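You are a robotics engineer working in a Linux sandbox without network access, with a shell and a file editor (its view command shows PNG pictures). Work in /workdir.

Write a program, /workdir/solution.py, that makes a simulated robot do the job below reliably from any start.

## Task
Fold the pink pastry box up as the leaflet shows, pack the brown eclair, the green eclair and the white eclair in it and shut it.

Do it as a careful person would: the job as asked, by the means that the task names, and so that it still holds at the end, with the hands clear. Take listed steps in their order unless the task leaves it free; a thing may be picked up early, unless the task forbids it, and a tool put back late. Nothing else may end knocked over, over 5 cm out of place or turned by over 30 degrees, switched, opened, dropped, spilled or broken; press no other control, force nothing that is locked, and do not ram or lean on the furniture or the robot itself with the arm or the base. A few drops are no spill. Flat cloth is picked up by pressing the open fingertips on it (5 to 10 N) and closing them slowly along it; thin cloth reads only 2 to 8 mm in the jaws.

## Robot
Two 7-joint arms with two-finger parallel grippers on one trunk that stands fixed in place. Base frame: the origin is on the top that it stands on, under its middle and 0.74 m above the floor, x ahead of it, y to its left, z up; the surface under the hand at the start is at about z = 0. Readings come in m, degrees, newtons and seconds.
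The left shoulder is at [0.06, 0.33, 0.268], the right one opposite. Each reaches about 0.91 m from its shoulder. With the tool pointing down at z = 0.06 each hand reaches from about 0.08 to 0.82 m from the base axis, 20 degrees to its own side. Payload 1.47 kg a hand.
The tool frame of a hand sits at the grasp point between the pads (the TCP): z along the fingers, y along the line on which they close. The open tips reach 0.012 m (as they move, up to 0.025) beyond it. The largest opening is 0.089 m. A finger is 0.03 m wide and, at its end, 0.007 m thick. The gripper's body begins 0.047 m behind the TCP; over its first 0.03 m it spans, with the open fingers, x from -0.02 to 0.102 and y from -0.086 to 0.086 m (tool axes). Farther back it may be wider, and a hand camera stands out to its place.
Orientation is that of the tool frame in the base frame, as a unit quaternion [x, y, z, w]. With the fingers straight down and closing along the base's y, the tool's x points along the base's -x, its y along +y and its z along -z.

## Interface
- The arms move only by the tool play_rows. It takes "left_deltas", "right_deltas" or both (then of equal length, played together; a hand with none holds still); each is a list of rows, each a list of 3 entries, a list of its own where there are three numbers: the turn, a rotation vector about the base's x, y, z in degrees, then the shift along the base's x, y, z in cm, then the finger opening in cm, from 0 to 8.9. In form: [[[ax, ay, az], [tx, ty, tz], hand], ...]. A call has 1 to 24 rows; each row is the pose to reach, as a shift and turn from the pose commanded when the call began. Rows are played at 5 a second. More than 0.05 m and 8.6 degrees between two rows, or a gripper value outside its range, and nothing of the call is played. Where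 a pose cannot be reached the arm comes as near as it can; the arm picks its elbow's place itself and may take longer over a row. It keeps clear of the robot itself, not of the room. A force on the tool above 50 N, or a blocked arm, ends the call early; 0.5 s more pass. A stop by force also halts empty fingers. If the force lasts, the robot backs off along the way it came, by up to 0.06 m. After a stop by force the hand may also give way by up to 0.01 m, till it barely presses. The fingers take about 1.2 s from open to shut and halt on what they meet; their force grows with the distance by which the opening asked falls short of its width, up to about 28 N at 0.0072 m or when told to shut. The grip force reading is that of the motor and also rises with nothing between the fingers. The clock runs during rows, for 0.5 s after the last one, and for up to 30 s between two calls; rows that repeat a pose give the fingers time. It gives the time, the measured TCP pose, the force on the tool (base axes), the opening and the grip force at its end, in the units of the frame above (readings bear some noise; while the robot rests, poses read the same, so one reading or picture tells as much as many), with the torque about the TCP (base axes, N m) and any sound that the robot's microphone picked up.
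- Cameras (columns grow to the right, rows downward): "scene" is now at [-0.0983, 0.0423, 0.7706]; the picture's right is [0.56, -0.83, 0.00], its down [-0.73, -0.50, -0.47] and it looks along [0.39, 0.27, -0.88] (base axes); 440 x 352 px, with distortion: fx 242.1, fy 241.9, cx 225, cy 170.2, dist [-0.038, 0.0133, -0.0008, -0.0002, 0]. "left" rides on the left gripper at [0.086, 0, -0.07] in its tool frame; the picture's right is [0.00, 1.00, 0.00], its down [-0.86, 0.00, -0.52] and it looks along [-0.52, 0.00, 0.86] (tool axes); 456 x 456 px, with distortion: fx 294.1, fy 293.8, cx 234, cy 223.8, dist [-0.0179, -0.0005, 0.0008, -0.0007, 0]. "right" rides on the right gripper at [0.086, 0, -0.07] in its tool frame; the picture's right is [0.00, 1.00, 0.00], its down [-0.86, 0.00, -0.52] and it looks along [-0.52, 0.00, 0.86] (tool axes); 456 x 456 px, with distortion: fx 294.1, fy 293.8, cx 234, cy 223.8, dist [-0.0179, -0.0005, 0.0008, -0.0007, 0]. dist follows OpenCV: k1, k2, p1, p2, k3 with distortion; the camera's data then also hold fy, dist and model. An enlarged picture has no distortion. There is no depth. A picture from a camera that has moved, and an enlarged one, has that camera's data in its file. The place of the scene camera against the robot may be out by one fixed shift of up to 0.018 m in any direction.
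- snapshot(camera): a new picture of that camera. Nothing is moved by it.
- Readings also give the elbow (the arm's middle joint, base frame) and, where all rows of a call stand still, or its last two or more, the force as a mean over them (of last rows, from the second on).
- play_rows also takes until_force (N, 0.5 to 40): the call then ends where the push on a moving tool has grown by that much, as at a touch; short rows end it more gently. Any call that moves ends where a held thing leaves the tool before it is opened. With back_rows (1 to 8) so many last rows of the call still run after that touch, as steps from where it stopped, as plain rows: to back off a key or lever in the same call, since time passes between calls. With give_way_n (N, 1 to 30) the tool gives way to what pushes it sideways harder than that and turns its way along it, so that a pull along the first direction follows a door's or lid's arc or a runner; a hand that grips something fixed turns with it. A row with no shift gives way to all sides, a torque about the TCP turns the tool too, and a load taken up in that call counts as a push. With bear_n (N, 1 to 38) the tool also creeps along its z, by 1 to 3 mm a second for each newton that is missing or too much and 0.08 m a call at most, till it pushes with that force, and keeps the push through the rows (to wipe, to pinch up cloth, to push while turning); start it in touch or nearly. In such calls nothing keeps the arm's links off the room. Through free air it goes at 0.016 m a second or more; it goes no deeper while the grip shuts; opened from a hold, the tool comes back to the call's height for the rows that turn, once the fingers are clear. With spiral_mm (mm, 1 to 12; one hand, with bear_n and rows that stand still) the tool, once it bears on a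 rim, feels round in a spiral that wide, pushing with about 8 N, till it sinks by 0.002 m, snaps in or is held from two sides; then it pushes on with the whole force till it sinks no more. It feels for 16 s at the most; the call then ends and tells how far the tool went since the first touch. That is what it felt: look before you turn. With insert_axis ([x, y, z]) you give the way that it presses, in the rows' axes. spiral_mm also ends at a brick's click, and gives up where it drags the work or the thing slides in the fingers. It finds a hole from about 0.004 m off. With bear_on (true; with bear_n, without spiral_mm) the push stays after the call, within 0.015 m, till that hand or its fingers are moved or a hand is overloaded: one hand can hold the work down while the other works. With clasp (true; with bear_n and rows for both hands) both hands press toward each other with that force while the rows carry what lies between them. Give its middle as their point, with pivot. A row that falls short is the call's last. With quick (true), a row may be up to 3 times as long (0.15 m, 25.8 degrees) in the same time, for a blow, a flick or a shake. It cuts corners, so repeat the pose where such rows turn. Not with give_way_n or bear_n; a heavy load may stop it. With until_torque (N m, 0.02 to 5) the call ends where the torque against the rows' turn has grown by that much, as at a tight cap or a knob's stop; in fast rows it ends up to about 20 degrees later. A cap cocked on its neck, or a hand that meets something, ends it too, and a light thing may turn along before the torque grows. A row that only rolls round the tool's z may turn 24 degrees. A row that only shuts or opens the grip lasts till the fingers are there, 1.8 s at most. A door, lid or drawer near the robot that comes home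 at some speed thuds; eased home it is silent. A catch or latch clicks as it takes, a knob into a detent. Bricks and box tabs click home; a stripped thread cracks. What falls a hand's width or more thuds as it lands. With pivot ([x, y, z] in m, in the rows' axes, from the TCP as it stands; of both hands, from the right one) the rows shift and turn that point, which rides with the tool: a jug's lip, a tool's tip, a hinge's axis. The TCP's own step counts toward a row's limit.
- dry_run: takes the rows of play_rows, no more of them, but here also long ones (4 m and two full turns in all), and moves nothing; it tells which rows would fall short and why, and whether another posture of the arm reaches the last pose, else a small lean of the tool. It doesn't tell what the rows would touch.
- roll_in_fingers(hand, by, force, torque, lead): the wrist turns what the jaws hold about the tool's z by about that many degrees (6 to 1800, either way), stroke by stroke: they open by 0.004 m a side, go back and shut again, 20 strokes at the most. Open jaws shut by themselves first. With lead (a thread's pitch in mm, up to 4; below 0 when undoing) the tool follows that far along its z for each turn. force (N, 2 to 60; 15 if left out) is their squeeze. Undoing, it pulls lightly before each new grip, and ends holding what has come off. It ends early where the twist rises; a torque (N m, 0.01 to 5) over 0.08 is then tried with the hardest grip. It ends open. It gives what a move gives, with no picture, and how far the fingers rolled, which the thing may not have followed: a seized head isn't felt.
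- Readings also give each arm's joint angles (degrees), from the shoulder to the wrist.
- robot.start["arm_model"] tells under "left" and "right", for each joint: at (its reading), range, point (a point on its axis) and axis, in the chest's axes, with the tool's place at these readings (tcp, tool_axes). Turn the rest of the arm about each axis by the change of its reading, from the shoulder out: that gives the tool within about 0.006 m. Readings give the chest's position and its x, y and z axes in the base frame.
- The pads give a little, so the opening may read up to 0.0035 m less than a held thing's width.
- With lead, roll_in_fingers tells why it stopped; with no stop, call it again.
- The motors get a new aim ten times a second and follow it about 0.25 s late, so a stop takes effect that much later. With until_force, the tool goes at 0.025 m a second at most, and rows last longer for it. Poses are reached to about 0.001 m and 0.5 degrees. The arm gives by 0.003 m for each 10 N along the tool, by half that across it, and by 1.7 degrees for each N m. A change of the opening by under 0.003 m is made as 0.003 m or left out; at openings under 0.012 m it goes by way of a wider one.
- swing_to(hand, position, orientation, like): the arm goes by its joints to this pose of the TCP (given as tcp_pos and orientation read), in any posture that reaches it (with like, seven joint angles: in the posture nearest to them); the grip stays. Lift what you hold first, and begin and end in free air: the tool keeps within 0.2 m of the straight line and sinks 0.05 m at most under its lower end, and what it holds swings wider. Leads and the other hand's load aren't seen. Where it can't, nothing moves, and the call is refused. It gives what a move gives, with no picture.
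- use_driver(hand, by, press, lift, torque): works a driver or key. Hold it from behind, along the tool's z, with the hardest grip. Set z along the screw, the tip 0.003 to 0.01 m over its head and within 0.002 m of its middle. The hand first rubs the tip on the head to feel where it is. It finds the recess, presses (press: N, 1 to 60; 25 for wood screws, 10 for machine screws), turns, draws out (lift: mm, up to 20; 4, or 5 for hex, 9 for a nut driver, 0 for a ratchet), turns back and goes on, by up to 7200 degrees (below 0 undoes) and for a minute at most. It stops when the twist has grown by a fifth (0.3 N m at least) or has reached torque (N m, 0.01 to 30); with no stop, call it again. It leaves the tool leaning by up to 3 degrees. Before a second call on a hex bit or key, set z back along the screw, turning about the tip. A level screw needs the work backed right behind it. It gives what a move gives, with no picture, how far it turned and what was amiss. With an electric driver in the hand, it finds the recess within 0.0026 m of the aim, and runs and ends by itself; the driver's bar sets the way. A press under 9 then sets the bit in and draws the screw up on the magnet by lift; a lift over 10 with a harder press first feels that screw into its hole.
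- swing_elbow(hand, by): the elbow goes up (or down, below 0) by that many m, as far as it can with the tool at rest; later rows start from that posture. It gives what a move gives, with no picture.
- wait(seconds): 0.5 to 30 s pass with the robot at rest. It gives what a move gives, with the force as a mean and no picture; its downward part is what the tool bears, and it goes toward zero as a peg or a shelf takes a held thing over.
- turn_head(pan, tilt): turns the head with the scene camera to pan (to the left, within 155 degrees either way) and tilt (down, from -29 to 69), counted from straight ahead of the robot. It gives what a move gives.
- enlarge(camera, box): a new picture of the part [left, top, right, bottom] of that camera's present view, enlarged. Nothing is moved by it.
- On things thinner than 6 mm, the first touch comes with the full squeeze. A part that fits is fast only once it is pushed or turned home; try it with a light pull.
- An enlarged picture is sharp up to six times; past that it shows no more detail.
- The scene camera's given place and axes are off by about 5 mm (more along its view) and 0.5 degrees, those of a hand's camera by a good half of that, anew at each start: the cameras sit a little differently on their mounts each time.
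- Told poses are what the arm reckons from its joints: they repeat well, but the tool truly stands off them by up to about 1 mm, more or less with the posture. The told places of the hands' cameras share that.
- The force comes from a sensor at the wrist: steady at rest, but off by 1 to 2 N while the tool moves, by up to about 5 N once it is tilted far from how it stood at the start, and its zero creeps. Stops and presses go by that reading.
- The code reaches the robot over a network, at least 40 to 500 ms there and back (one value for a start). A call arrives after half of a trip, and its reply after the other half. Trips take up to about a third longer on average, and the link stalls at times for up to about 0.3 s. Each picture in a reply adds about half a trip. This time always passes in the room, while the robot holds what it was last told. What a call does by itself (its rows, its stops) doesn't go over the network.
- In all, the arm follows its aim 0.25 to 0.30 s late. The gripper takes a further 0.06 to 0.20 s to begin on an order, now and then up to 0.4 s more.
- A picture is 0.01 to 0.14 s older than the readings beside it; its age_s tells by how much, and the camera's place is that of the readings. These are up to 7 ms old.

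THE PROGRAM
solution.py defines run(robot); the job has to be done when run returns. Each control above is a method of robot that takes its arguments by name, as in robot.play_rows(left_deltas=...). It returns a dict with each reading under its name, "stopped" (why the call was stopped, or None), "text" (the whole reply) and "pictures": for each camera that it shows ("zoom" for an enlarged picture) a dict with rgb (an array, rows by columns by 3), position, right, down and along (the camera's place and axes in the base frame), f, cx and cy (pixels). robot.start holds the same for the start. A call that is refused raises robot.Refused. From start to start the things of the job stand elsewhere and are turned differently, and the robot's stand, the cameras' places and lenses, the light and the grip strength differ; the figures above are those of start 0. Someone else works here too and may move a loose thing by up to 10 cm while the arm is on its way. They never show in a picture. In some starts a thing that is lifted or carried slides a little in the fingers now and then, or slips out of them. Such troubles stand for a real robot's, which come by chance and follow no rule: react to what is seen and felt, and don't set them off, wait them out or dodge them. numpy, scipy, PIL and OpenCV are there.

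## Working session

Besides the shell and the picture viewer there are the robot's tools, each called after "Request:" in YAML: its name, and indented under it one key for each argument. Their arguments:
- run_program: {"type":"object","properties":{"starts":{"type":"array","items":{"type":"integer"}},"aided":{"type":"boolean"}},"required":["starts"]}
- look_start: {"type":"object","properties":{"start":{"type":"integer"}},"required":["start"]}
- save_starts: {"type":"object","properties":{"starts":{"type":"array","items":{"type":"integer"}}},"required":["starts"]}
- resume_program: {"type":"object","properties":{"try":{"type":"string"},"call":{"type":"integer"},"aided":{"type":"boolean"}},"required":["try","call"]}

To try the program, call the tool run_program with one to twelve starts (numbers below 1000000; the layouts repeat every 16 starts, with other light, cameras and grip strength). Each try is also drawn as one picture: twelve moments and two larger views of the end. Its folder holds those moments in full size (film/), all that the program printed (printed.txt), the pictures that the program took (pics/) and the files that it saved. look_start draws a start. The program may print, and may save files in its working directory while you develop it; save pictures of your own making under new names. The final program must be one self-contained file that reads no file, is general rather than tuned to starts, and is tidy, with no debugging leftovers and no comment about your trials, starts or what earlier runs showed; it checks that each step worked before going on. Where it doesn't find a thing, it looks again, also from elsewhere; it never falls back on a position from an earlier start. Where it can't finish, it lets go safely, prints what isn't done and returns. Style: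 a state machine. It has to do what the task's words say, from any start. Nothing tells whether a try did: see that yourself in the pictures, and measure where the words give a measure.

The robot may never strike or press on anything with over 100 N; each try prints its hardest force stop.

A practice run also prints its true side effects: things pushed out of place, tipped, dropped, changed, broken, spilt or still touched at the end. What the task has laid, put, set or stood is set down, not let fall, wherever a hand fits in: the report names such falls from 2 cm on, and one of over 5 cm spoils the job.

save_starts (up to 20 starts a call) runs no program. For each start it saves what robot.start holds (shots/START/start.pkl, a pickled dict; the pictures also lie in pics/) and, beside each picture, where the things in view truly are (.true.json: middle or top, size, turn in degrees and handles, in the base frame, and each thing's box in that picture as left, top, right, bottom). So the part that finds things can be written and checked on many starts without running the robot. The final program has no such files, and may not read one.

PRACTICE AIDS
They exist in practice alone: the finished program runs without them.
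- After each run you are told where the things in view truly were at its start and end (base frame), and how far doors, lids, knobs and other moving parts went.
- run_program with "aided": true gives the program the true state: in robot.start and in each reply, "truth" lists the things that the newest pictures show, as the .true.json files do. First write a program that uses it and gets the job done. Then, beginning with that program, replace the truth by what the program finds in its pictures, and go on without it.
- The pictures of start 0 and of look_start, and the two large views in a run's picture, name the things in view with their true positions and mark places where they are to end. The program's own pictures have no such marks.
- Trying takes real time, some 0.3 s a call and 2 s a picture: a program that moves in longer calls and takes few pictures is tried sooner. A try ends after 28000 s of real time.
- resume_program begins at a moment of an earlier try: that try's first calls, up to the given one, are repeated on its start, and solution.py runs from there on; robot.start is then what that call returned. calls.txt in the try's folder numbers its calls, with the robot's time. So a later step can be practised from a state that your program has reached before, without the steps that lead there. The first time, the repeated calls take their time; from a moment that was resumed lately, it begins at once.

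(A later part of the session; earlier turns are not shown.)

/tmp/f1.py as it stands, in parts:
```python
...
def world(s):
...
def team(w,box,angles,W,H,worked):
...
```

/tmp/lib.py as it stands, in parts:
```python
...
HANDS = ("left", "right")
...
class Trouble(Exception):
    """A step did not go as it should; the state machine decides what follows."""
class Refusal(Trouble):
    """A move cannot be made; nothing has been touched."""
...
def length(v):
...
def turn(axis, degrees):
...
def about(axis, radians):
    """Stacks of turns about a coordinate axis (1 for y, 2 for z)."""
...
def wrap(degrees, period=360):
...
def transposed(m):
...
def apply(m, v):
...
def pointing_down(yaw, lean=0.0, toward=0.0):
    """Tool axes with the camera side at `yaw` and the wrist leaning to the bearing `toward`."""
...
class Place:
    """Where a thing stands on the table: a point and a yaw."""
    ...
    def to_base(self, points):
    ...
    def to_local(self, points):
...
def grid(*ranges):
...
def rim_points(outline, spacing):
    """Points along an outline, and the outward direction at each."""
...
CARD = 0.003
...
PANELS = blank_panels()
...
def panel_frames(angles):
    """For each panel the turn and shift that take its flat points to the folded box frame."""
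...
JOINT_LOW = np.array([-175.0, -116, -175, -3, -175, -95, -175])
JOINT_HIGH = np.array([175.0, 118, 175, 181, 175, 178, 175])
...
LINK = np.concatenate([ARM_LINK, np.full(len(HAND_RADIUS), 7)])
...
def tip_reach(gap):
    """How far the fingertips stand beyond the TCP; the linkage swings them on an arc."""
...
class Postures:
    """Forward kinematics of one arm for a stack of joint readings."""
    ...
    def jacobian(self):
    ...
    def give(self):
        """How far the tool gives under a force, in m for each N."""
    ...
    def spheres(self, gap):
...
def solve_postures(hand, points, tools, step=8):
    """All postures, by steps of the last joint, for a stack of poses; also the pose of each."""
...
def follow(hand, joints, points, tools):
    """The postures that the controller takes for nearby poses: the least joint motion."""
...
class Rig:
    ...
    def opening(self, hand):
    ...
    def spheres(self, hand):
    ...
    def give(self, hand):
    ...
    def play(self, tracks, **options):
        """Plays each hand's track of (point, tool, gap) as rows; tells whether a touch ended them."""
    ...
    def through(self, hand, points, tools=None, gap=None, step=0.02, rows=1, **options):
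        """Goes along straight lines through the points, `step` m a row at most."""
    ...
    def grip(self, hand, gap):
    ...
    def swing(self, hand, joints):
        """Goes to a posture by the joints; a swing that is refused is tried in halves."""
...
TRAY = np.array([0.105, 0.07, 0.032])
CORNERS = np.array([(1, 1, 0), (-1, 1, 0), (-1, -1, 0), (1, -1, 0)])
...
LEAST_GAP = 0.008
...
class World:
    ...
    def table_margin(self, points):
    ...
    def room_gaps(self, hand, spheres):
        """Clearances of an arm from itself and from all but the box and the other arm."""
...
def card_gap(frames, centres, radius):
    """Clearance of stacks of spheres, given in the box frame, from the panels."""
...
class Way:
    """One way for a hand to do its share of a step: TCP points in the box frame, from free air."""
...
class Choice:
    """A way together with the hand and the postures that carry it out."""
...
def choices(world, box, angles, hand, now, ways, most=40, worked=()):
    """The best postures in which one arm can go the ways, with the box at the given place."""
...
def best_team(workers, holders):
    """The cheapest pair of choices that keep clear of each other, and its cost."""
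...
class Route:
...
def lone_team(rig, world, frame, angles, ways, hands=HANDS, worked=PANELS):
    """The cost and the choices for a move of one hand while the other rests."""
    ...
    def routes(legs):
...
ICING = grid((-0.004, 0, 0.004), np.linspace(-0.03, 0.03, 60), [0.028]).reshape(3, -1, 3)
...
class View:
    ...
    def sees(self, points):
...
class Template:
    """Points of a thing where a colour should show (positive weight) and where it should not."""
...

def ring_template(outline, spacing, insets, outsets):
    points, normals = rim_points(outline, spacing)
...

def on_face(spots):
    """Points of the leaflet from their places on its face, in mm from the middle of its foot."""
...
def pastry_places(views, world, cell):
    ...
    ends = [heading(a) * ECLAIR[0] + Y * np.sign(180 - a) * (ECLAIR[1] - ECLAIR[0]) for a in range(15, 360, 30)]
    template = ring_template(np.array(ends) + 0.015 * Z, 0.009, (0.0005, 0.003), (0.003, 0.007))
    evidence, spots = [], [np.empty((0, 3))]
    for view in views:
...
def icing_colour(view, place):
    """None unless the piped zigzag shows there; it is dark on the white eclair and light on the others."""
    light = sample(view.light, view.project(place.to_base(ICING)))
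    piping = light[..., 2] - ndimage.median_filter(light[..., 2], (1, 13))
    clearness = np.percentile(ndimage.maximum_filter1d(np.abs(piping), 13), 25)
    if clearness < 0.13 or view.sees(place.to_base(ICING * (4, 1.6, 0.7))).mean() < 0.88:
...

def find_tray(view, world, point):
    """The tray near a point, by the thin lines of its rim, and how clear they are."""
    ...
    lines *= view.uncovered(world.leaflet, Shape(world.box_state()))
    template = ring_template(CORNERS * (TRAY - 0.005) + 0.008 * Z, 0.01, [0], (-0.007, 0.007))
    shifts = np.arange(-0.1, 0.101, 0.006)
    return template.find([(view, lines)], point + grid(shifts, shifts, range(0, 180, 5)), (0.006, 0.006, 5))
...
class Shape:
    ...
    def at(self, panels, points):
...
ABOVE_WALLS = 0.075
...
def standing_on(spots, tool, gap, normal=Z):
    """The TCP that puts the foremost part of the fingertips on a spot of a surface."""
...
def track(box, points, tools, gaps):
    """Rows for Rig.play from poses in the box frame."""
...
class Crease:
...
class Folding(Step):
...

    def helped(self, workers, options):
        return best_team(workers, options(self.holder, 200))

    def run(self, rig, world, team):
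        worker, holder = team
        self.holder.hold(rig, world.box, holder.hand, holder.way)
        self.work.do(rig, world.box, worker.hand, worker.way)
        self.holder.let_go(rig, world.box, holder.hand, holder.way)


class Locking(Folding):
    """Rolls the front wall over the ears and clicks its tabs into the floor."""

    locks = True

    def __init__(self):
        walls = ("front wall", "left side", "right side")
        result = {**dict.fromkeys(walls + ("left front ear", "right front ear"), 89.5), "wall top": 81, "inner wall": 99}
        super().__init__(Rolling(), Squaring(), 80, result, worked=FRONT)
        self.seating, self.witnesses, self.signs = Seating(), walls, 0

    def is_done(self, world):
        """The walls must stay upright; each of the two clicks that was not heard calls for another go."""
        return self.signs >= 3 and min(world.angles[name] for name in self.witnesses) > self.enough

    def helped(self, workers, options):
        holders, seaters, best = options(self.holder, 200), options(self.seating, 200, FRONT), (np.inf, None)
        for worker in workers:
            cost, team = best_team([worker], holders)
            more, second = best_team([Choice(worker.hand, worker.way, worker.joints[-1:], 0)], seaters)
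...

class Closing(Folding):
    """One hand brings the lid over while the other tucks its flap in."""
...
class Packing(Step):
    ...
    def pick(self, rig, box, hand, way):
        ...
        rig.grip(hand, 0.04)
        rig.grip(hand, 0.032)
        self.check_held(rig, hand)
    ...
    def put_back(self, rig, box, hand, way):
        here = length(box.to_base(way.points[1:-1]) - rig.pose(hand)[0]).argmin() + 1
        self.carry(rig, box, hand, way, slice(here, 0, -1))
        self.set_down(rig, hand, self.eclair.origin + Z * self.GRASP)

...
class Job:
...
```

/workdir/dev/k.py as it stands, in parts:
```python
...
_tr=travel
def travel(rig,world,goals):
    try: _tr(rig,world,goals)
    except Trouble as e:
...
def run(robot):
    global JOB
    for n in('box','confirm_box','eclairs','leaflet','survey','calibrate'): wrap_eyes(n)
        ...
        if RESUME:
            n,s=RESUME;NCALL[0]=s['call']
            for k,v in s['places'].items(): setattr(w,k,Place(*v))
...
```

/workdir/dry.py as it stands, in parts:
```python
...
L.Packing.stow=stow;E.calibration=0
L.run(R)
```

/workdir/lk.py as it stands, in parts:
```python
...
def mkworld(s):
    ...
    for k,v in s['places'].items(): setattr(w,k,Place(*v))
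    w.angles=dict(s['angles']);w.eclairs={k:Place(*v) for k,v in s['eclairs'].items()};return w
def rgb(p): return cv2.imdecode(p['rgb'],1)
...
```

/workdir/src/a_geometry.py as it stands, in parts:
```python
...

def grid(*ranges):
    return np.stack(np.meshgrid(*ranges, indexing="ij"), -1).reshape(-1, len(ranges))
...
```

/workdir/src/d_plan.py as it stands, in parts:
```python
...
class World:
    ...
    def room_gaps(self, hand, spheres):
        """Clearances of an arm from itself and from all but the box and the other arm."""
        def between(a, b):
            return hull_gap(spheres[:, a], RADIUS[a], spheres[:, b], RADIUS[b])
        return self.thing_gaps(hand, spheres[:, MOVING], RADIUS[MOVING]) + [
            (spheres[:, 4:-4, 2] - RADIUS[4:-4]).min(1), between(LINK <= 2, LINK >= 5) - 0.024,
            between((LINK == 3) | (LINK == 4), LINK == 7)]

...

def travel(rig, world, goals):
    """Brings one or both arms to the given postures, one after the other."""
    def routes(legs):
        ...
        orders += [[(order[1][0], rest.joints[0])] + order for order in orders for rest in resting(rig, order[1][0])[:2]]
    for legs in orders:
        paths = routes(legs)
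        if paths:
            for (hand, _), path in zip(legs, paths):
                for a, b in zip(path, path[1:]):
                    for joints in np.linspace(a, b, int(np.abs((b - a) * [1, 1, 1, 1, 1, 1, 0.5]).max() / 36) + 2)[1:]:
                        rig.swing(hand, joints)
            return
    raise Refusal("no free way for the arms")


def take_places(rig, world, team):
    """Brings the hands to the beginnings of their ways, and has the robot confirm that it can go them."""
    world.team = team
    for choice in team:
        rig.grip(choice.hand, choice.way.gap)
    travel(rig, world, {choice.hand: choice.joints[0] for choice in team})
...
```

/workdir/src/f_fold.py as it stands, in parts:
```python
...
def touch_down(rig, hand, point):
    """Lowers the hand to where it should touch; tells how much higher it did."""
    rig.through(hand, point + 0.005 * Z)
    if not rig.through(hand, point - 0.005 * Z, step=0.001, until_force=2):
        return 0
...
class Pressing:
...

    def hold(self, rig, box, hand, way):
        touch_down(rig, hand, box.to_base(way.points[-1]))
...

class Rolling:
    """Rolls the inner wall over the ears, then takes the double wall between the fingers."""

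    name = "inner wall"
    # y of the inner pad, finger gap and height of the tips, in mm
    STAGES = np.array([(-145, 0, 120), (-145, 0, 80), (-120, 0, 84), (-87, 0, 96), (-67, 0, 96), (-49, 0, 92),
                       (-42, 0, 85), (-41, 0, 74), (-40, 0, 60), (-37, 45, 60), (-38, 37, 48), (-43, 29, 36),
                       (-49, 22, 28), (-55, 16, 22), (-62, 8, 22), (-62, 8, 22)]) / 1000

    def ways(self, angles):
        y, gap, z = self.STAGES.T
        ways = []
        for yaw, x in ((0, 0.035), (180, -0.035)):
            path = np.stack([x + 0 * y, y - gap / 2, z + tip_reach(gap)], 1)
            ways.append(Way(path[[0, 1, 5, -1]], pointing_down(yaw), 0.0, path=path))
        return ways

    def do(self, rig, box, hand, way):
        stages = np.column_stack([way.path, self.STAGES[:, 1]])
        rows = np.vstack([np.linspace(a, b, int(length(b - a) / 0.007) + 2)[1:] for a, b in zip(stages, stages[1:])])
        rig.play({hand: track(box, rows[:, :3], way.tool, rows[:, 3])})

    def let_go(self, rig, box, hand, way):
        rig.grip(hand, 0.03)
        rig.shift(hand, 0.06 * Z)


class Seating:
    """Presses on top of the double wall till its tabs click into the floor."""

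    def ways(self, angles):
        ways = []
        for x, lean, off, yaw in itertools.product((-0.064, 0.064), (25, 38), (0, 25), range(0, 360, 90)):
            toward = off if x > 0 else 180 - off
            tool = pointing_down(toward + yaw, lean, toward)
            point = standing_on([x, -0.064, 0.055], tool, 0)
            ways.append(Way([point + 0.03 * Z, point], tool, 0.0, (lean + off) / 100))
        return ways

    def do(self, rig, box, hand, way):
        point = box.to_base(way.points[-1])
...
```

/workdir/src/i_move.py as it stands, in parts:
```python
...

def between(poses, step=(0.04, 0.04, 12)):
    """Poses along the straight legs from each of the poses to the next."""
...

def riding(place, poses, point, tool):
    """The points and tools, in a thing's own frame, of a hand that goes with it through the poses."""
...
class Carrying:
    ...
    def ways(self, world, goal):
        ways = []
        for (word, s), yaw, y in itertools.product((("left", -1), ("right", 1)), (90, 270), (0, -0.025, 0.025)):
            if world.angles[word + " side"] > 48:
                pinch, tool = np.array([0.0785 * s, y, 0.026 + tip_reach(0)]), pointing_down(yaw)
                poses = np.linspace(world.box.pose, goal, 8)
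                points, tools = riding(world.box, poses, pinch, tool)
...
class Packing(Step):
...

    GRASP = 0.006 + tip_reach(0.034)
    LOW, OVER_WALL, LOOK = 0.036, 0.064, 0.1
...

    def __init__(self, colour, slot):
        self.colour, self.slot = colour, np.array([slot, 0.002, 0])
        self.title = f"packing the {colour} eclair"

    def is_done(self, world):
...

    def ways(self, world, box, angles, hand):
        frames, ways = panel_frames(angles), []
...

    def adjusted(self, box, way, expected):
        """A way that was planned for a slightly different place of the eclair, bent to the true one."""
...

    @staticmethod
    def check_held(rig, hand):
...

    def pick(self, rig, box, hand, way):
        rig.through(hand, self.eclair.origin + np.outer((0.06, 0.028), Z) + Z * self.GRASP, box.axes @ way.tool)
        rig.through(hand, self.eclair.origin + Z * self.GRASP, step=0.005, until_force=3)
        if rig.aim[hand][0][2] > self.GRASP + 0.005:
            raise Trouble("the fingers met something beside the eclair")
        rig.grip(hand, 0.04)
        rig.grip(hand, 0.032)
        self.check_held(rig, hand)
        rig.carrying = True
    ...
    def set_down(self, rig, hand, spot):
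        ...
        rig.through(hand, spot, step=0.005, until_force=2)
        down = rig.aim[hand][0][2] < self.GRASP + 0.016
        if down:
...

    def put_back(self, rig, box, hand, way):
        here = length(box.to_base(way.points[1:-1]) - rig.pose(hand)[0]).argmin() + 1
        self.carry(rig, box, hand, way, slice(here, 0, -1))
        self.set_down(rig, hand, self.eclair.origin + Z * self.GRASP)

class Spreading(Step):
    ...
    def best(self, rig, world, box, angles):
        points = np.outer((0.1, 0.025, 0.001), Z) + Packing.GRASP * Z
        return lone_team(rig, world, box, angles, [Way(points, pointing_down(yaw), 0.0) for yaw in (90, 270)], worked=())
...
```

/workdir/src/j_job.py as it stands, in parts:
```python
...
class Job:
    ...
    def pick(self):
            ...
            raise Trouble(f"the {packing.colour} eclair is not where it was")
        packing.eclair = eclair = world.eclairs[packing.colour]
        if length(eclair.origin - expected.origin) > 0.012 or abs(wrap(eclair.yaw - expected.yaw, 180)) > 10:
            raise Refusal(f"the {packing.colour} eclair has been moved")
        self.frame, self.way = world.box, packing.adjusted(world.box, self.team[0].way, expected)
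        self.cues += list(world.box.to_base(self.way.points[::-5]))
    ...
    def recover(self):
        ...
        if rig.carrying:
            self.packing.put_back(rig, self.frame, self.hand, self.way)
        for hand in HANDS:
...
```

```bash
cd /workdir; python3 - <<'E'
from ed import *
sub('e','''    template = ring_template(np.array(ends) + 0.015 * Z, 0.009, (0.0005, 0.003), (0.003, 0.007))
''','''    rim, outward = rim_points(np.array(ends) + 0.015 * Z, 0.009)
    bare = grid((-0.006, 0, 0.006), (-0.045, -0.042, 0.042, 0.045), [0.02])
    template = Template(np.vstack([bare, rim - 0.001 * outward]), np.vstack([rim + d * outward for d in (0.003, 0.007)]))
''','''    template = ring_template(CORNERS * (TRAY - 0.005) + 0.008 * Z, 0.01, [0], (-0.007, 0.007))
''','''    rim, outward = rim_points(CORNERS * (TRAY - 0.005) + 0.008 * Z, 0.01)
    template = Template(rim, np.vstack([rim + d * outward for d in (-0.007, 0.007)]))
''')
put('e','def ring_template','def on_face','')
E
./build.sh k; ./py < /tmp/te.py | sed 's/\(\.[0-9]\)[0-9]*,/\1,/g'
```

```text
True brown 63 [0.9 0.5] [3.1 1.9]
True green 42 [1.4 0.4] [3.2 1.1]
True white 38 [2.  0.9] [5.4 4.1]
['058_start4.0'] [[0, 0], [0, 5], [], [0, 0], [0, 5], [], [4, 5], [], [0, 0], [4, 5], [0], []] [(True, 'white', '060_start4.2', 1.8, 4.09375), (True, 'white', '060_start4.3', 1.7, 4.09375), (True, 'white', '060_start4.4', 2.0, 3.53125), (True, 'white', '064_start4.0', 4.0, 3.21875), (True, 'white', '065_start4.7', 5.4, 0.4375)]
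```

```bash
cd /workdir; python3 - <<'E'
from ed import *
put('e','    clearness = np.percentile(ndimage.max','def find_tray','''    if view.sees(place.to_base(ICING * (4, 1.6, 0.7))).mean() < 0.88:
        return None
    if np.percentile(light @ (-1, 2, -1), 40) > 0.35:
        return "green"
    if np.percentile(ndimage.maximum_filter1d(np.abs(piping), 13), 25) < 0.13:
        return None
    return "brown" if piping.mean() > 0 else "white"


''')
sub('e','"""None unless the piped zigzag shows there; it is dark on the white eclair and light on the others."""','"""None if no eclair shows there. The piped zigzag is light on the brown one and dark on the white one."""')
E
./build.sh k; cat >> lk.py <<'E'
TERMS='leaflet tray wall opillar post table own wrist'.split()
def why(w,hand,pts,tools,gap=.05):
    """for each start posture: how far it gets, and what stops it"""
    q,_=solve_postures(hand,pts[:1],tools[:1]);alive=np.ones(len(q),bool);out=[]
    for k in range(len(pts)):
        good=np.ones(len(q),bool)
        if k: q,good=follow(hand,q,np.repeat(pts[k:k+1],len(q),0),np.repeat(tools[k:k+1],len(q),0))
        if not len(q): return 'no ik'
        a=Postures(hand,q);g=np.array(w.room_gaps(hand,a.spheres(gap)));J=a.jacobian()*np.array([1,1,1,.25,.25,.25])[:,None];ag=np.sqrt(np.abs(np.linalg.eigvalsh(J@transposed(J))[:,0]))
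        bad={**{n:x<=LEAST_GAP for n,x in zip(TERMS,g)},'ik':~good,'agil':ag<=.025,**{f'j{i+1}':np.minimum(q-JOINT_LOW,JOINT_HIGH-q)[:,i]<=8 for i in range(7)}}
        new=alive&~np.any(list(bad.values()),0)
        if not new.any(): return f'k{k}/{len(pts)} n{alive.sum()} '+' '.join(f'{n}{(b&alive).sum()}' for n,b in bad.items() if (b&alive).sum()>.3*alive.sum())+f' best{g.min(0)[alive].max()*1e3:.0f}'
        alive=new
    return f'ok{alive.sum()}'
E
./py <<'E'
import collections
s=states('065_start1')[-1][1];j,w=job(s)
for c in ('green','white'):
  p=Packing(c,-.037);p.eclair=w.eclairs[c]
  for h in HANDS:
    print(c,h,collections.Counter(why(w,h,w.box.to_base(x.points),w.box.axes@x.tools) for x in p.ways(w,w.box,w.angles,h)).most_common(5))
E
```

```text
green left [('no ik', 60)]
green right [('k0/23 n31 own31 best-30', 30), ('k0/23 n31 own31 best2', 30)]
white left [('no ik', 40)]
white right [('k0/23 n31 own31 best-19', 20), ('k2/23 n1 own1 best5', 2), ('k2/23 n1 own1 best1', 2), ('k3/23 n1 j51 best9', 2), ('k3/23 n1 j71 best9', 2)]
```

```bash
cd /workdir; python3 - <<'E'
from ed import *
put('f','        ways = []\n        for spot, (lean','    def hold(self','''        raised = {name: frame for name, frame in panel_frames(angles).items() if frame[0][2, 2] < 0.95}
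        fingers, ways = grid((-0.008, 0.008), [0], np.arange(-0.07, 0.02, 0.005)), []
        for spot, (lean, toward), yaw in itertools.product(self.spots, leans, range(0, 360, 45)):
            tool = pointing_down(toward + yaw, lean, toward)
            point = standing_on([*spot, CARD], tool, 0)
            ways.append(Way([point + tool[:, 2] * ABOVE_WALLS / tool[2, 2], point], tool, 0.0, lean / 100, point))
        room = card_gap(raised, np.array([way.footing + fingers @ way.tool.T for way in ways]), 0.01)
        return list(itertools.compress(ways, room > 0.003))

''')
sub('f','''    rig.through(hand, point + 0.005 * Z)
    if not''','''    if rig.through(hand, point + 0.005 * Z, until_force=8):
        raise Trouble("a hand met something on its way down")
    if not''')
put('f','class Rolling',None,'''class Rolling:
    """Rolls the inner wall over the ears, then takes the double wall between the fingers."""

    name = "inner wall"
    # y of the inner pad, finger gap and height of the tips in mm, and how far the hand leans out with the wall
    ROLL = [(-145, 0, 120, 0), (-145, 0, 80, 0), (-120, 0, 84, 0), (-87, 0, 96, 0), (-67, 0, 96, 0), (-49, 0, 92, 0),
            (-42, 0, 85, 0), (-41, 0, 74, 0), (-40, 0, 60, 0), (-37, 45, 60, 0), (-38, 37, 48, 0)]
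    PINCH = [(-43, 29, 36, 0), (-49, 22, 28, 0), (-55, 16, 22, 0), (-62, 8, 22, 0), (-62, 8, 22, 0)]

    def stages(self, angles):
        """A wall that was rolled before and has sprung back is taken as it leans and set upright."""
        if angles["wall top"] + angles["inner wall"] < 65:
            return self.ROLL + self.PINCH
        lean = 90 - angles["front wall"]
        return [(-37, 50, 100, lean), (-37, 50, 60, lean), (-39, 45, 42, lean), (-39, 34, 42, lean), (-39, 34, 42, 0)] + self.PINCH

    def ways(self, angles):
        y, gaps, z, leans = (between(np.array(self.stages(angles)), (6, 6, 6, 5)) / (1000, 1000, 1000, 1)).T
        pivot, leans = PANELS["front wall"].pivot, np.array([turn(X, lean) for lean in leans])
        keys, ways = np.linspace(0, len(y) - 1, 6).astype(int), []
        for yaw, x in ((0, 0.035), (180, -0.035)):
            path = pivot + apply(leans, np.stack([x + 0 * y, y - gaps / 2, z + tip_reach(gaps)], 1) - pivot)
            tools = leans @ pointing_down(yaw)
            ways.append(Way(path[keys], tools[keys], gaps[0], rows=(path, tools, gaps)))
        return ways

    def do(self, rig, box, hand, way):
        rig.play({hand: track(box, *way.rows)})

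    def let_go(self, rig, box, hand, way):
        rig.grip(hand, 0.03)
        rig.shift(hand, 0.06 * Z)


class Seating:
    """Presses on top of the double wall, harder each time, till both tabs have clicked into the floor."""

    def ways(self, angles):
        ways = []
        for x, lean, off, yaw in itertools.product((-0.064, 0.064), (25, 38), (0, 25), range(0, 360, 90)):
            toward = off if x > 0 else 180 - off
            tool = pointing_down(toward + yaw, lean, toward)
            point = standing_on([x, -0.064, 0.055], tool, 0)
            ways.append(Way([point + 0.03 * Z, point], tool, 0.0, (lean + off) / 100))
        return ways

    def do(self, rig, box, hand, way):
        for force, aside in ((37, 0), (46, 0), (46, -0.003), (46, 0.003)):
            if rig.clicks < 2:
                point = box.to_base(way.points[-1] + aside * Y)
                rig.through(hand, point + 0.008 * Z)
                rig.through(hand, [point - rig.give(hand) @ Z * force] * 2, step=0.003)
                rig.through(hand, point + 0.008 * Z)
        rig.through(hand, box.to_base(way.points[0]))
''')
s=open('src/i_move.py').read();i=s.index('def between');j=s.index('def riding');t=s[i:j];open('src/i_move.py','w').write(s[:i]+s[j:])
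sub('a','def grid(',t+'def grid(')
put('i','    GRASP = 0.006','    def __init__','''    TIPS = 0.006                                 # their height at the grasp
    LOW, OVER_WALL, LOOK = 0.036, 0.064, 0.1     # lifts from there

''')
sub('i','''        self.title = f"packing the {colour} eclair"
''','''        self.title, self.eclair = f"packing the {colour} eclair", None
''')
put('i','    def ways(self, world, box, angles, hand)','    def adjusted','''    def best_grasps(self, rig, world, hand):
        """Ways to take the eclair, in its own frame; where room is short the hand leans along it."""
        ways = []
        for yaw, lean in itertools.product((90, 270), (0, -12, 12, -24, 24)):
            tool = pointing_down(yaw, lean, 90)
            point = 0.017 * Z + tool[:, 2] * (standing_on(self.TIPS * Z, tool, 0.034)[2] - 0.017) / tool[2, 2]
            ways.append(Way(point + np.outer((self.LOOK, self.LOW), Z), tool, 0.05, (lean / 16) ** 2, point=point))
        found = choices(world, self.eclair, {}, hand, rig.joints(hand), ways, 40, PANELS)
        return list(dict.fromkeys(choice.way for choice in found))[:4]

    def ways(self, world, box, angles, hand):
        frames, ways = panel_frames(angles), []
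        for line, spin in itertools.product(self.tracks(box, hand), wrap(box.yaw - self.eclair.yaw, 180) + np.array([-180, 0, 180])):
            shares = np.minimum(np.arange(len(line)) / 15, 1)
            turns = about(1, -0.07 * shares * np.sign(self.slot[0])) @ about(2, np.radians(self.eclair.yaw - box.yaw + shares * spin))
            body = line[:, None] + np.outer((-0.033, 0, 0.033), Y) @ transposed(turns) + 0.019 * Z
            high = ndimage.binary_dilation(card_gap(frames, body + self.LOW * Z, 0.03) < 0.012)
            path = line + np.outer(np.where(np.maximum.accumulate(high), self.OVER_WALL, self.LOW), Z)
            risk = length(np.diff(path, axis=0)) @ (1 + 3 * high + 8 * (world.table_margin(box.to_base(line)) < 0.015))[1:]
            path, turns = np.array([line[0] + self.LOOK * Z, *path, self.slot - 0.001 * Z]), turns[[0, *range(len(line)), -1]]
            if abs(spin) < 250 and card_gap(frames, body + self.OVER_WALL * Z, 0.024).min() > 0:
                ways += [Way(path + turns @ grasp.point, turns @ grasp.tool, grasp.gap, grasp.cost + abs(spin) / 200 + risk,
                             rise=max(high.argmax(), 1)) for grasp in self.grasps[hand]]
        return ways

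    def best(self, rig, world, box, angles):
        if self.eclair is not world.eclairs[self.colour]:
            self.eclair = world.eclairs[self.colour]
            self.grasps = {hand: self.best_grasps(rig, world, hand) for hand in HANDS}
        teams = [lone_team(rig, world, box, angles, self.ways(world, box, angles, hand), [hand], ())
                 for hand in HANDS if self.grasps[hand]]
        return min(teams, key=lambda team: team[0], default=(np.inf, None))

''')
put('i','    def adjusted','    @staticmethod','''    def adjusted(self, box, way, eclair):
        """The planned way, bent to the place where the eclair is now seen."""
        shares = np.clip(1.25 - np.arange(len(way.points)) / 4, 0, 1)
        shift = box.to_local(eclair.origin) - box.to_local(self.eclair.origin)
        spins = about(2, shares * np.radians(wrap(eclair.yaw - self.eclair.yaw, 180)))
        return Way(way.points + np.outer(shares, shift), spins @ way.tools, way.gap, rise=way.rise)

''')
put('i','    def pick(self','        rig.grip(hand, 0.04)','''    def pick(self, rig, box, hand, way):
        self.taken = rig, box, hand, way
        spot = box.to_base(way.points[0]) - self.LOOK * Z
        rig.through(hand, spot + np.outer((0.06, 0.03), Z), box.axes @ way.tool)
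        rig.through(hand, spot, step=0.005, until_force=3)
        if rig.aim[hand][0][2] > spot[2] + 0.005:
            raise Trouble("the fingers met something beside the eclair")
''')
sub('i','< self.GRASP + 0.016','< spot[2] + 0.017','''    def put_back(self, rig, box, hand, way):
''','''    def put_back(self):
        rig, box, hand, way = self.taken
''','self.eclair.origin + Z * self.GRASP)','box.to_base(way.points[0]) - self.LOOK * Z)','Packing.GRASP * Z','(Packing.TIPS + tip_reach(0.034)) * Z',
'''                pinch, tool = np.array([0.0785 * s, y, 0.026 + tip_reach(0)]), pointing_down(yaw)
''','''                pinch, tool = np.array([reach * s, y, height + tip_reach(0)]), pointing_down(yaw)
''','''        ways = []
        for (word, s), yaw, y in''','''        ways, (reach, height) = [], (0.0765, 0.035) if world.locked else (0.0785, 0.026)
        for (word, s), yaw, y in''')
put('j','        packing.eclair = eclair =','        if length(eclair.o','        eclair = world.eclairs[packing.colour]\n')
sub('j','self.frame, self.way = world.box, packing.adjusted(world.box, self.team[0].way, expected)','self.way = packing.adjusted(world.box, self.team[0].way, eclair)','self.packing.put_back(rig, self.frame, self.hand, self.way)','self.step.put_back()')
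sub('d','def travel(rig, world, goals):\n    """Brings one or both arms to the given postures, one after the other."""','def travel(rig, world, goals, tries=3):\n    """Brings one or both arms to the given postures, one after the other; plans anew if a swing goes astray."""')
put('d','    for legs in orders:','def take_places','''    for legs in orders:
        paths = routes(legs)
        if paths:
            try:
                for (hand, _), path in zip(legs, paths):
                    for joints in between(np.array(path), [12 * tries] * 6 + [72])[1:]:
                        rig.swing(hand, joints)
            except Refusal:
                if tries == 1:
                    raise
                travel(rig, world, goals, tries - 1)
            return
    raise Refusal("no free way for the arms")


''')
sub('d','def between(a, b)','def apart(a, b)','between(LINK <= 2','apart(LINK <= 2','between((LINK == 3)','apart((LINK == 3)')
sub('dev/k.py','def travel(rig,world,goals):\n    try: _tr(rig,world,goals)',"def travel(rig,world,goals,*a):\n    if a: log('  astray')\n    try: _tr(rig,world,goals,*a)")
sub('dry.py','L.run(R)',"sd=L.Seating.do\ndef seat(x,rig,*a): rig.clicks=2;sd(x,rig,*a)\nL.Seating.do=seat\nL.run(R)")
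sub('lk.py',"w.angles=dict(s['angles']);","w.angles=dict(s['angles']);w.locked=s.get('locked',{});")
E
./build.sh k; ./py <<'E'
s=states('065_start1')[-1][1];j,w=job(s)
for c,x in (('green',-.037),('white',0)):
  p=Packing(c,x);t=time.time();cost,team=p.best(j.rig,w,w.box,w.angles);print(c,cost,[round(g.cost,1) for g in p.grasps['right']],time.time()-t)
s=pickle.load(open('/tmp/dry7/states.pkl','rb'))[-1][1];j,w=job(s)
for c,x in (('brown',.037),('green',-.037),('white',0)):
  p=Packing(c,x);t=time.time();cost,team=p.best(j.rig,w,w.box,w.angles);print(c,cost,{h:[round(g.cost,1) for g in p.grasps[h]] for h in HANDS},time.time()-t)
E
```

```text
green 4.69847547435651 [0.6, 2.2, 2.2] 0.7495100498199463
white 4.474498605533471 [0.6, 2.2, 0.0, 2.2] 0.6304206848144531
brown 4.910468692068914 {'left': [0.0, 0.6, 2.2], 'right': []} 0.23900651931762695
green inf {'left': [0.0, 0.6, 0.0, 0.6], 'right': [0.0, 0.6, 0.6, 0.0]} 0.23650908470153809
white 2.5495774568746032 {'left': [0.0, 0.6, 0.6, 0.0], 'right': [0.0, 0.0, 0.6, 0.6]} 1.9816606044769287
```

```bash
cd /workdir; cat > res.py <<'E'
"""res.py RUN:CALL[:max_states] ... : build solution.py resuming from the states that began at these calls"""
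import sys,pickle,subprocess,numpy as np
R=[]
for a in sys.argv[1:]:
    r,c,m=(a.split(':')+[999])[:3];S=pickle.load(open(f'runs/{r}/states.pkl','rb'));n,s=[x for x in S if x[1]['call']==int(c)][0]
    q=[x['left_joint angles']+x['right_joint angles'] for k,_,_,x in pickle.load(open(f'runs/{r}/trace.pkl','rb')) if k<=int(c) and 'left_joint angles' in x][-1]
    R.append((q,int(m),('plan' if n in('fold','shift','pick') else n,s)))
subprocess.run(['./build.sh','k'])
open('solution.py','a').write(f"RESUME=pickle.loads({pickle.dumps(R)!r})\n")
E
python3 - <<'E'
from ed import *
sub('dev/k.py',"n,s=RESUME;","_,MAX_STATES,(n,s)=min(RESUME,key=lambda r:length(np.array(r[0])-(robot.start['left_joint angles']+robot.start['right_joint angles'])));","global JOB","global JOB,MAX_STATES")
E
python3 res.py 065_start3:350
```

```text
(no output)
```

Request:
resume_program:
  try: "065_start3"
  call: 350
  aided: true

```text
start 3: the program ran to its end; ended at 2160 s after 618 calls; force stops 2, the hardest at 58 N; side effects: none; picture: runs/066_start3/film.png
truly, at the start (base frame, m): pink pastry box middle [0.087, -0.156, 0.002], turned -27.0 degrees; eclair middle [0.06, -0.521, 0.017], turned -31.0 degrees; pink pastry box inside top [0.088, -0.155, 0.003], turned -27.0 degrees; eclair middle [0.119, -0.551, 0.017], turned -28.0 degrees; eclair middle [0.178, -0.581, 0.017], turned -24.0 degrees; pink pastry box right lid wing middle [0.253, -0.03, 0.002], turned to 0.0 degrees (shut 90.0, open 0.0); eclair tray middle [0.119, -0.551, 0.005], turned -28.0 degrees; pink pastry box right back ear middle [0.221, -0.118, 0.002], turned to 0.0 degrees (shut 90.0, open 0.0); pink pastry box lid middle [0.17, 0.008, 0.002], turned to 0.0 degrees (shut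 90.0, open 0.0); pink pastry box lid flap middle [0.208, 0.084, 0.002], turned to 0.0 degrees (shut 90.0, open 0.0); pink pastry box right side middle [0.178, -0.202, 0.002], turned to -0.0 degrees (shut 90.0, open 0.0); pink pastry box back wall middle [0.13, -0.072, 0.002], turned to -0.0 degrees (shut 90.0, open 0.0); pink pastry box left lid wing middle [0.09, 0.052, 0.002], turned to 0.0 degrees (shut 90.0, open 0.0)
truly, at the end (base frame, m): pink pastry box middle [0.163, -0.092, 0.002], turned -62.0 degrees; pink pastry box inside top [0.164, -0.091, 0.003], turned -62.0 degrees
truly, parts that move: pink pastry box right lid wing turns from 90 (shut) to 0 (open) degrees: 0 at the start, 0 to 162.3 on the way, 87.9 at the end; pink pastry box right back ear turns from 90 (shut) to 0 (open) degrees: 0 at the start, -3.5 to 90 on the way, 89.6 at the end; pink pastry box lid turns from 90 (shut) to 0 (open) degrees: 0 at the start, -1.8 to 93.3 on the way, 93.3 at the end; pink pastry box lid flap turns from 90 (shut) to 0 (open) degrees: 0 at the start, 0 to 102.7 on the way, 86.4 at the end; pink pastry box right side turns from 90 (shut) to 0 (open) degrees: -0 at the start, -0 to 136.5 on the way, 89.4 at the end; pink pastry box back wall turns from 90 (shut) to 0 (open) degrees: -0 at the start, -1.1 to 90.5 on the way, 87.6 at the end; pink pastry box left lid wing turns from 90 (shut) to 0 (open) degrees: 0 at the start, 0 to 162.7 on the way, 87.9 at the end; pink pastry box inner wall turns from 90 (shut) to 0 (open) degrees: 0 at the start, 0 to 133.9 on the way, 100.2 at the end
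The box is folded, packed and shut.
```

```bash
cd /workdir; ./lg.sh
```

```text
== 066_start3: SHIFT #352 ERRrfe+11 ERRlfe+8 rfe+14|#368 iw 3 ERRlfe+8 rfe+14|TROUBLE stopped in row 4 (right hand): the force on the tool passed its limit at 58 N (the readings are from after the fold:2303 do:1495|RECOVER #383 iw=55 lfe=77 rfe=81 ERRrfe+8|#390 iw 4 ERRrfe+8|TROUBLE stopped in row 9 (right hand): the force on the tool passed its limit at 56 N (the readings are from after the fold:2303 do:1495|RECOVER #402 wt=50 iw=50 |#409 iw 6|TROUBLE no free way for the arms fold:2303 travel:2471 travel:731|RECOVER #437 fw=54 wt=14 iw=82 v7|#462 iw 7| astray| astray| heard click, click fw=90 wt=91 iw=14 ls=89 lfe=90 rs=90 rfe=90 ERRiw-85|#510 rlw 3 wt=81 iw=99 rlw=85 |SHIFT #544 |#567 lf 2 lf=44 |#591 llw 2 llw=84 |SHIFT #620 |#640 bw 1 bw=13 |#672 bw 2 bw=37 |SHIFT #696 |PICK #717 | ecl wbg|CARRY #737 |FIND_ECLAIR #749 | ecl b (36 0 0.7)|SHIFT #750 |PICK #772 | astray| ecl wg|CARRY #798 |FIND_ECLAIR #810 | ecl bg (37 1 -0.2) (-38 1 0.1)|#811 ftle 1|SHIFT #826 |PICK #826 | ecl w|CARRY #840 |TROUBLE stopped in row 2 (right hand): the held thing left the tool; the commanded pose is now the measured one carry:2327 carry:2068 go_along:1859 through:430|RECOVER #841 |TROUBLE the eclair is not in the fingers recover:2362 put_back:2093 carry:2069 check_held:2053|FIND_ECLAIR #842 | ecl | ecl w|SHIFT #848 |PICK #871 | ecl w|CARRY #890 |FIND_ECLAIR #902 | ecl wbg (51 2 0.2) (-51 0 -0.1) (-1 2 1.3)|SHIFT #903 |#918 l 3 bw=89 l=90 lf=70 ERRlf-16 lbe-8|RESTORE #952 |RETIRE #952 |END real 2650 left 0|
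```

```bash
cd /workdir; ./py <<'E'
r='066_start3'
ang(r,375,510,'fw wt iw ls lfe rfe');tr(r,380,383);tr(r,400,402);tr(r,430,437);tr(r,490,506);tr(r,835,842)
for n in (840,890):
  x=[t[3] for t in trace(r) if t[0]<=n and 'left_orientation' in t[3]][-1];l=[l for l in looks(r) if l['kind']=='eclairs' and l['before']['call']<=n][-1]
  t=min((t for t in l['pics'][-1]['truth'] if t['name']=='eclair'),key=lambda t:length(np.array(t['centre'])-x['right_tcp_pos']));b=Place(*t['centre'][:2],t['yaw'])
  print(t['centre'],b.to_local(x['right_tcp_pos']),(b.axes.T@Rotation.from_quat(x['right_orientation']).as_matrix()).T[1:].round(2).tolist(),x['right_finger_gap'],x['right_finger_force'])
E
```

```text
377 conf [-0.6 -1.2 -0. ] [ 172.9 -118.1  365.6] fw47 wt33 iw70 ls72 lfe74 rfe73
387 box [-0.9 -1.5  0.2] [ 172.2 -110.1  365.4] fw51 wt21 iw74 ls71 lfe74 rfe72
396 conf [-0.7 -1.3 -0. ] [ 172.2 -110.1  365.4] fw51 wt21 iw74 ls71 lfe74 rfe72
406 box [-1.  -1.1  0.1] [ 171.7 -103.2  365.5] fw51 wt20 iw74 ls71 lfe74 rfe72
428 conf [-0.6 -1.3  0. ] [ 171.7 -103.3  365.5] fw51 wt20 iw74 ls71 lfe74 rfe72
439 box [-0.9 -1.   0.1] [ 171.9 -105.2  366.1] fw51 wt24 iw74 ls71 lfe74 rfe73
486 conf [-0.4 -1.2 -0.1] [ 171.9 -105.3  366.1] fw51 wt24 iw74 ls71 lfe74 rfe73
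507 box [-0.4 -1.3  0.2] [ 172.7 -106.6  366. ] fw90 wt80 iw99 ls89 lfe90 rfe90
381 l 8 [-0.2 73.1 67.7] F [1. 0. 4.] 54 
382 r 24 [ 35.6 -56.3  72.5] F [-3. -5. 28.] 39 
383 r 8 [ 35.7 -56.   74.7] F [-2. -2. 11.] 33 stopped in row 4 (
400 l 8 [ 0.8 69.4 67.6] F [0. 0. 4.] 54 
401 r 24 [ 36.3 -69.6  71.4] F [-0. -1.  4.] 34 stopped in row 21 
402 r 13 [ 36.  -56.9  73.9] F [-0. -1.  6.] 33 stopped in row 9 (
432 l 8 [ 0.6 76.7 67. ] F [1. 1. 6.] 54 
433 r 24 [ 35.1 -56.7  63.7] F [ 1. -0.  2.] 32 
434 r 8 [ 35.1 -63.8  47.9] F [0. 3. 5.] 12 
435 l 4 [ 0.1 74.9 84.1] F [1. 0. 0.] 54 stopped in row 3 (
436 l 3 [ 0.6 74.4 91.6] F [1. 0. 0.] 54 
437 l 1 [ 0.5 74.5 91.5] F [1. 0. 0.] 0 
490 l 8 [ 1.6 75.9 67.2] F [1. 1. 6.] 54 
491 r 24 [ 35.2 -77.9  68.9] F [0. 0. 1.] 34 stopped in row 18 
492 r 15 [ 34.5 -66.4  47.6] F [0. 2. 2.] 12 
493 l 4 [ 0.8 74.3 90.9] F [1. 0. 1.] 53 
494 l 1 [ 0.6 74.2 90.7] F [1. 0. 0.] 0 
502 l 2 [-66.9 -63.6  91.4] F [0. 1. 1.] 0 
503 l 11 [-67.2 -60.7  80.6] F [-0.  4. 32.] 0 
504 l 2 [-67.1 -64.4  92. ] F [0. 0. 1.] 0 
505 l 2 [-68.  -63.9 113.9] F [0. 0. 1.] 0 
506 r 1 [ 35.4 -66.7  47.1] F [-0.  1.  0.] 30 
837 r 5 [ 372.  -149.1   63. ] F [-0.  0.  0.] 50 
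838 r 6 [ 371.3 -149.2   33. ] F [-0.  0.  0.] 50 
839 r 1 [ 371.3 -149.2   33.1] F [-0.  0.  0.] 40 
840 r 1 [ 371.3 -149.2   33.1] F [-0.  1.  0.] 34 
841 r 2 [ 371.3 -149.2   68.8] F [-0.  0.  0.] 32 stopped in row 2 (
842 r 1 [ 371.4 -149.2   68.7] F [-0.  0.  0.] 32 
[0.178, -0.581, 0.017] [-0.    -0.004  0.033] [[-1.0, 0.03, -0.0], [0.01, 0.21, -0.98]] 0.0336 3.3
[0.179, -0.577, 0.017] [-0.     0.     0.031] [[1.0, 0.03, 0.0], [0.0, 0.0, -1.0]] 0.0336 3.7
```

```bash
cd /workdir; ./py <<'E'
for r in ('065_start0','065_start1','065_start4','066_start3'):
  T=trace(r);o=[]
  for i,(n,name,k,x) in enumerate(T):
    for h in HANDS:
      d=k.get(h+'_deltas')
      if name=='play_rows' and d and abs(d[-1][2]-3.2)<.01: o.append(('|' if len(d)==1 and not np.any(d[0][1]) else '')+f"{x[h+'_finger_force']}")
  print(r,*o,'shut',max(x.get('right_finger_force',0) for *_,x in T))
print([t[3]['text'][:200] for t in T if t[0]==841])
E
grep -i 'slip\|someone\|moved' runs/066_start3/printed.txt | head -3; ls runs/066_start3
```

```text
065_start0 |3.4 3.1 2.7 3.4 |3.7 3.4 |3.9 3.4 3.1 2.9 |3.3 3.3 |3.8 3.4 3.5 4.2 |3.7 3.9 shut 25.4
065_start1 |4.4 4.1 3.1 4.3 4.1 |4.3 3.9 shut 23.3
065_start4 |3.8 3.4 4.1 3.9 3.1 |3.3 3.9 |3.5 3.0 3.1 3.0 3.2 |3.1 3.5 |3.5 3.0 3.6 3.9 3.5 |4.1 3.6 shut 25.3
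066_start3 |4.4 4.2 3.9 4.1 3.6 |3.8 3.8 |4.1 4.5 4.3 4.2 4.0 |4.2 4.7 |3.3 0.0 0.0 |3.7 3.4 3.4 3.3 3.4 |3.4 3.6 shut 25.2
['time_s: 1904.7\nleft_tcp_pos: [0.2655, 0.2751, 0.5882]\nleft_orientation: [0.679, 0.734, 0.0, -0.001]\nleft_force: [0.7, 0.7, 0.4]\nleft_wrist_torque: [-0.14, 0.08, -0.02]\nleft_finger_gap: 0.0503\nleft_fin']
calls.txt
film
film.png
log.txt
looks.pkl
pics
printed.txt
route437.pkl
solution.py
states.pkl
trace.pkl
```

```bash
cd /workdir; python3 - <<'E'
from ed import *
put('f','    # y of the inner pad','    def do(self, rig, box, hand, way):\n        rig.play({hand: track(box, *way.rows','''    # y and height of the outer pad's tip and the finger gap, in mm, and how far the hand leans out
    ROLL = [(-145, 120, 0, 0), (-145, 80, 0, 0), (-120, 84, 0, 0), (-87, 96, 0, 0), (-67, 96, 0, 0), (-49, 92, 0, 0),
            (-42, 85, 0, 0), (-41, 74, 0, 0), (-40, 60, 0, 0), (-82, 60, 45, 0), (-75, 48, 37, 0)]
    PINCH = [(-72, 36, 29, 0), (-71, 28, 22, 0), (-71, 22, 16, 0), (-70, 22, 8, 0), (-70, 22, 8, 0)]

    def stages(self, angles):
        """A wall that was rolled before and has sprung back is first pushed upright by the outer finger."""
        if angles["wall top"] + angles["inner wall"] < 65:
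            return self.ROLL + self.PINCH
        _, y, z = Crease("front wall", {}).at(0.038, max(angles["front wall"] - 10, 15)) * 1000
        return [(-145, 85, 72, 36), (-135, z, 72, 36), (y, z, 72, 36), (-92, 32, 72, 36), (-72, 38, 72, 36),
                (-72, 38, 42, 24), *self.PINCH]

    def ways(self, angles):
        y, z, gaps, leans = (between(np.array(self.stages(angles)), (6, 6, 6, 5)) / (1000, 1000, 1000, 1)).T
        leans = np.array([turn(X, lean) for lean in leans])
        path = np.stack([0 * y, y, z], 1) + apply(leans, np.outer(gaps / 2, Y) + np.outer(tip_reach(gaps), Z))
        keys = np.linspace(0, len(y) - 1, 7).astype(int)
        return [Way(points[keys], tools[keys], gaps[0], rows=(points, tools, gaps))
                for points, tools in ((path + x * X, leans @ pointing_down(yaw)) for yaw, x in ((0, 0.035), (180, -0.035)))]

''')
put('g','    def helped(self, workers, options):\n        holders','class Closing','''    def helped(self, workers, options):
        """The helper first squares the sides and must then be able to seat the wall."""
        holders, seaters, best = options(self.holder, 200), options(self.seating, 200, FRONT), (np.inf, None)
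        for worker in workers:
            cost, team = best_team([worker], holders)
            best = min(best, (0.7 * (cost + self.seater(worker, seaters)[0]), team), key=lambda team: team[0])
        return best

    @staticmethod
    def seater(worker, seaters):
        return best_team([Choice(worker.hand, worker.way, worker.joints[-1:], 0)], seaters)

    def run(self, rig, world, team):
        worker, hand, rig.clicks = team[0], team[1].hand, 0
        super().run(rig, world, team)
        world.angles.update(self.result)
        rig.grip(hand, 0)
        for _ in range(3):
            pair = self.seater(worker, choices(world, world.box, world.angles, hand, rig.joints(hand), self.ways[self.seating], 200, FRONT))[1]
            if pair and rig.clicks < 2:
                world.shunned[hand].append(pair[1].joints[0])
                with contextlib.suppress(Refusal):
                    travel(rig, world, {hand: pair[1].joints[0]})
                    self.seating.do(rig, world.box, hand, pair[1].way)
        self.work.let_go(rig, world.box, worker.hand, worker.way)
        self.signs += 1 + rig.clicks


''')
sub('i','rig.grip(hand, 0.032)','rig.grip(hand, 0.0316)','''        self.carry(rig, box, hand, way, slice(here, 0, -1))
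        self.set_down(''','''        rig.carrying = rig.opening(hand) > self.HELD
        if rig.carrying:
            self.carry(rig, box, hand, way, slice(here, 0, -1))
            self.set_down(''','''    @staticmethod
    def check_held(rig, hand):
        if rig.opening(hand) < 0.0328:''','''    def check_held(self, rig, hand):
        if rig.opening(hand) < self.HELD:''','    LOW, OVER_WALL','    HELD = 0.0326                                # the fingers come closer only when empty\n    LOW, OVER_WALL')
E
./build.sh k; ./py <<'E'
s,q,g,goals=pickle.load(open('runs/066_start3/route437.pkl','rb'));print(q,goals)
s=[x for n,x in states('065_start3') if x['call']==350][0];j,w=job(s);print(j.groups[0][0].best(j.rig,w,w.box,w.angles)[0])
s=[x for n,x in states('065_start3') if x['call']==300][0];j,w=job(s);print(j.groups[0][0].best(j.rig,w,w.box,w.angles)[0])
E
```

```text
{'left': array([ 141.4,  -41. ,  -80.4,  156.8,  -74.6,   32.3, -141.5]), 'right': array([149.9, -22.2, -88.6, 152.4, 139.3, -35.4, -89.1])} {'left': array([ 88.423,  13.892,   8.246, 125.475, -57.687,  47.875, -60.   ])}
infTraceback (most recent call last):
  File "/tmp/_s.py", line 4, in <module>
    s=[x for n,x in states('065_start3') if x['call']==300][0];j,w=job(s);print(j.groups[0][0].best(j.rig,w,w.box,w.angles)[0])
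                                                                                ~~~~~~~~~~~^^^
IndexError: list index out of range
```

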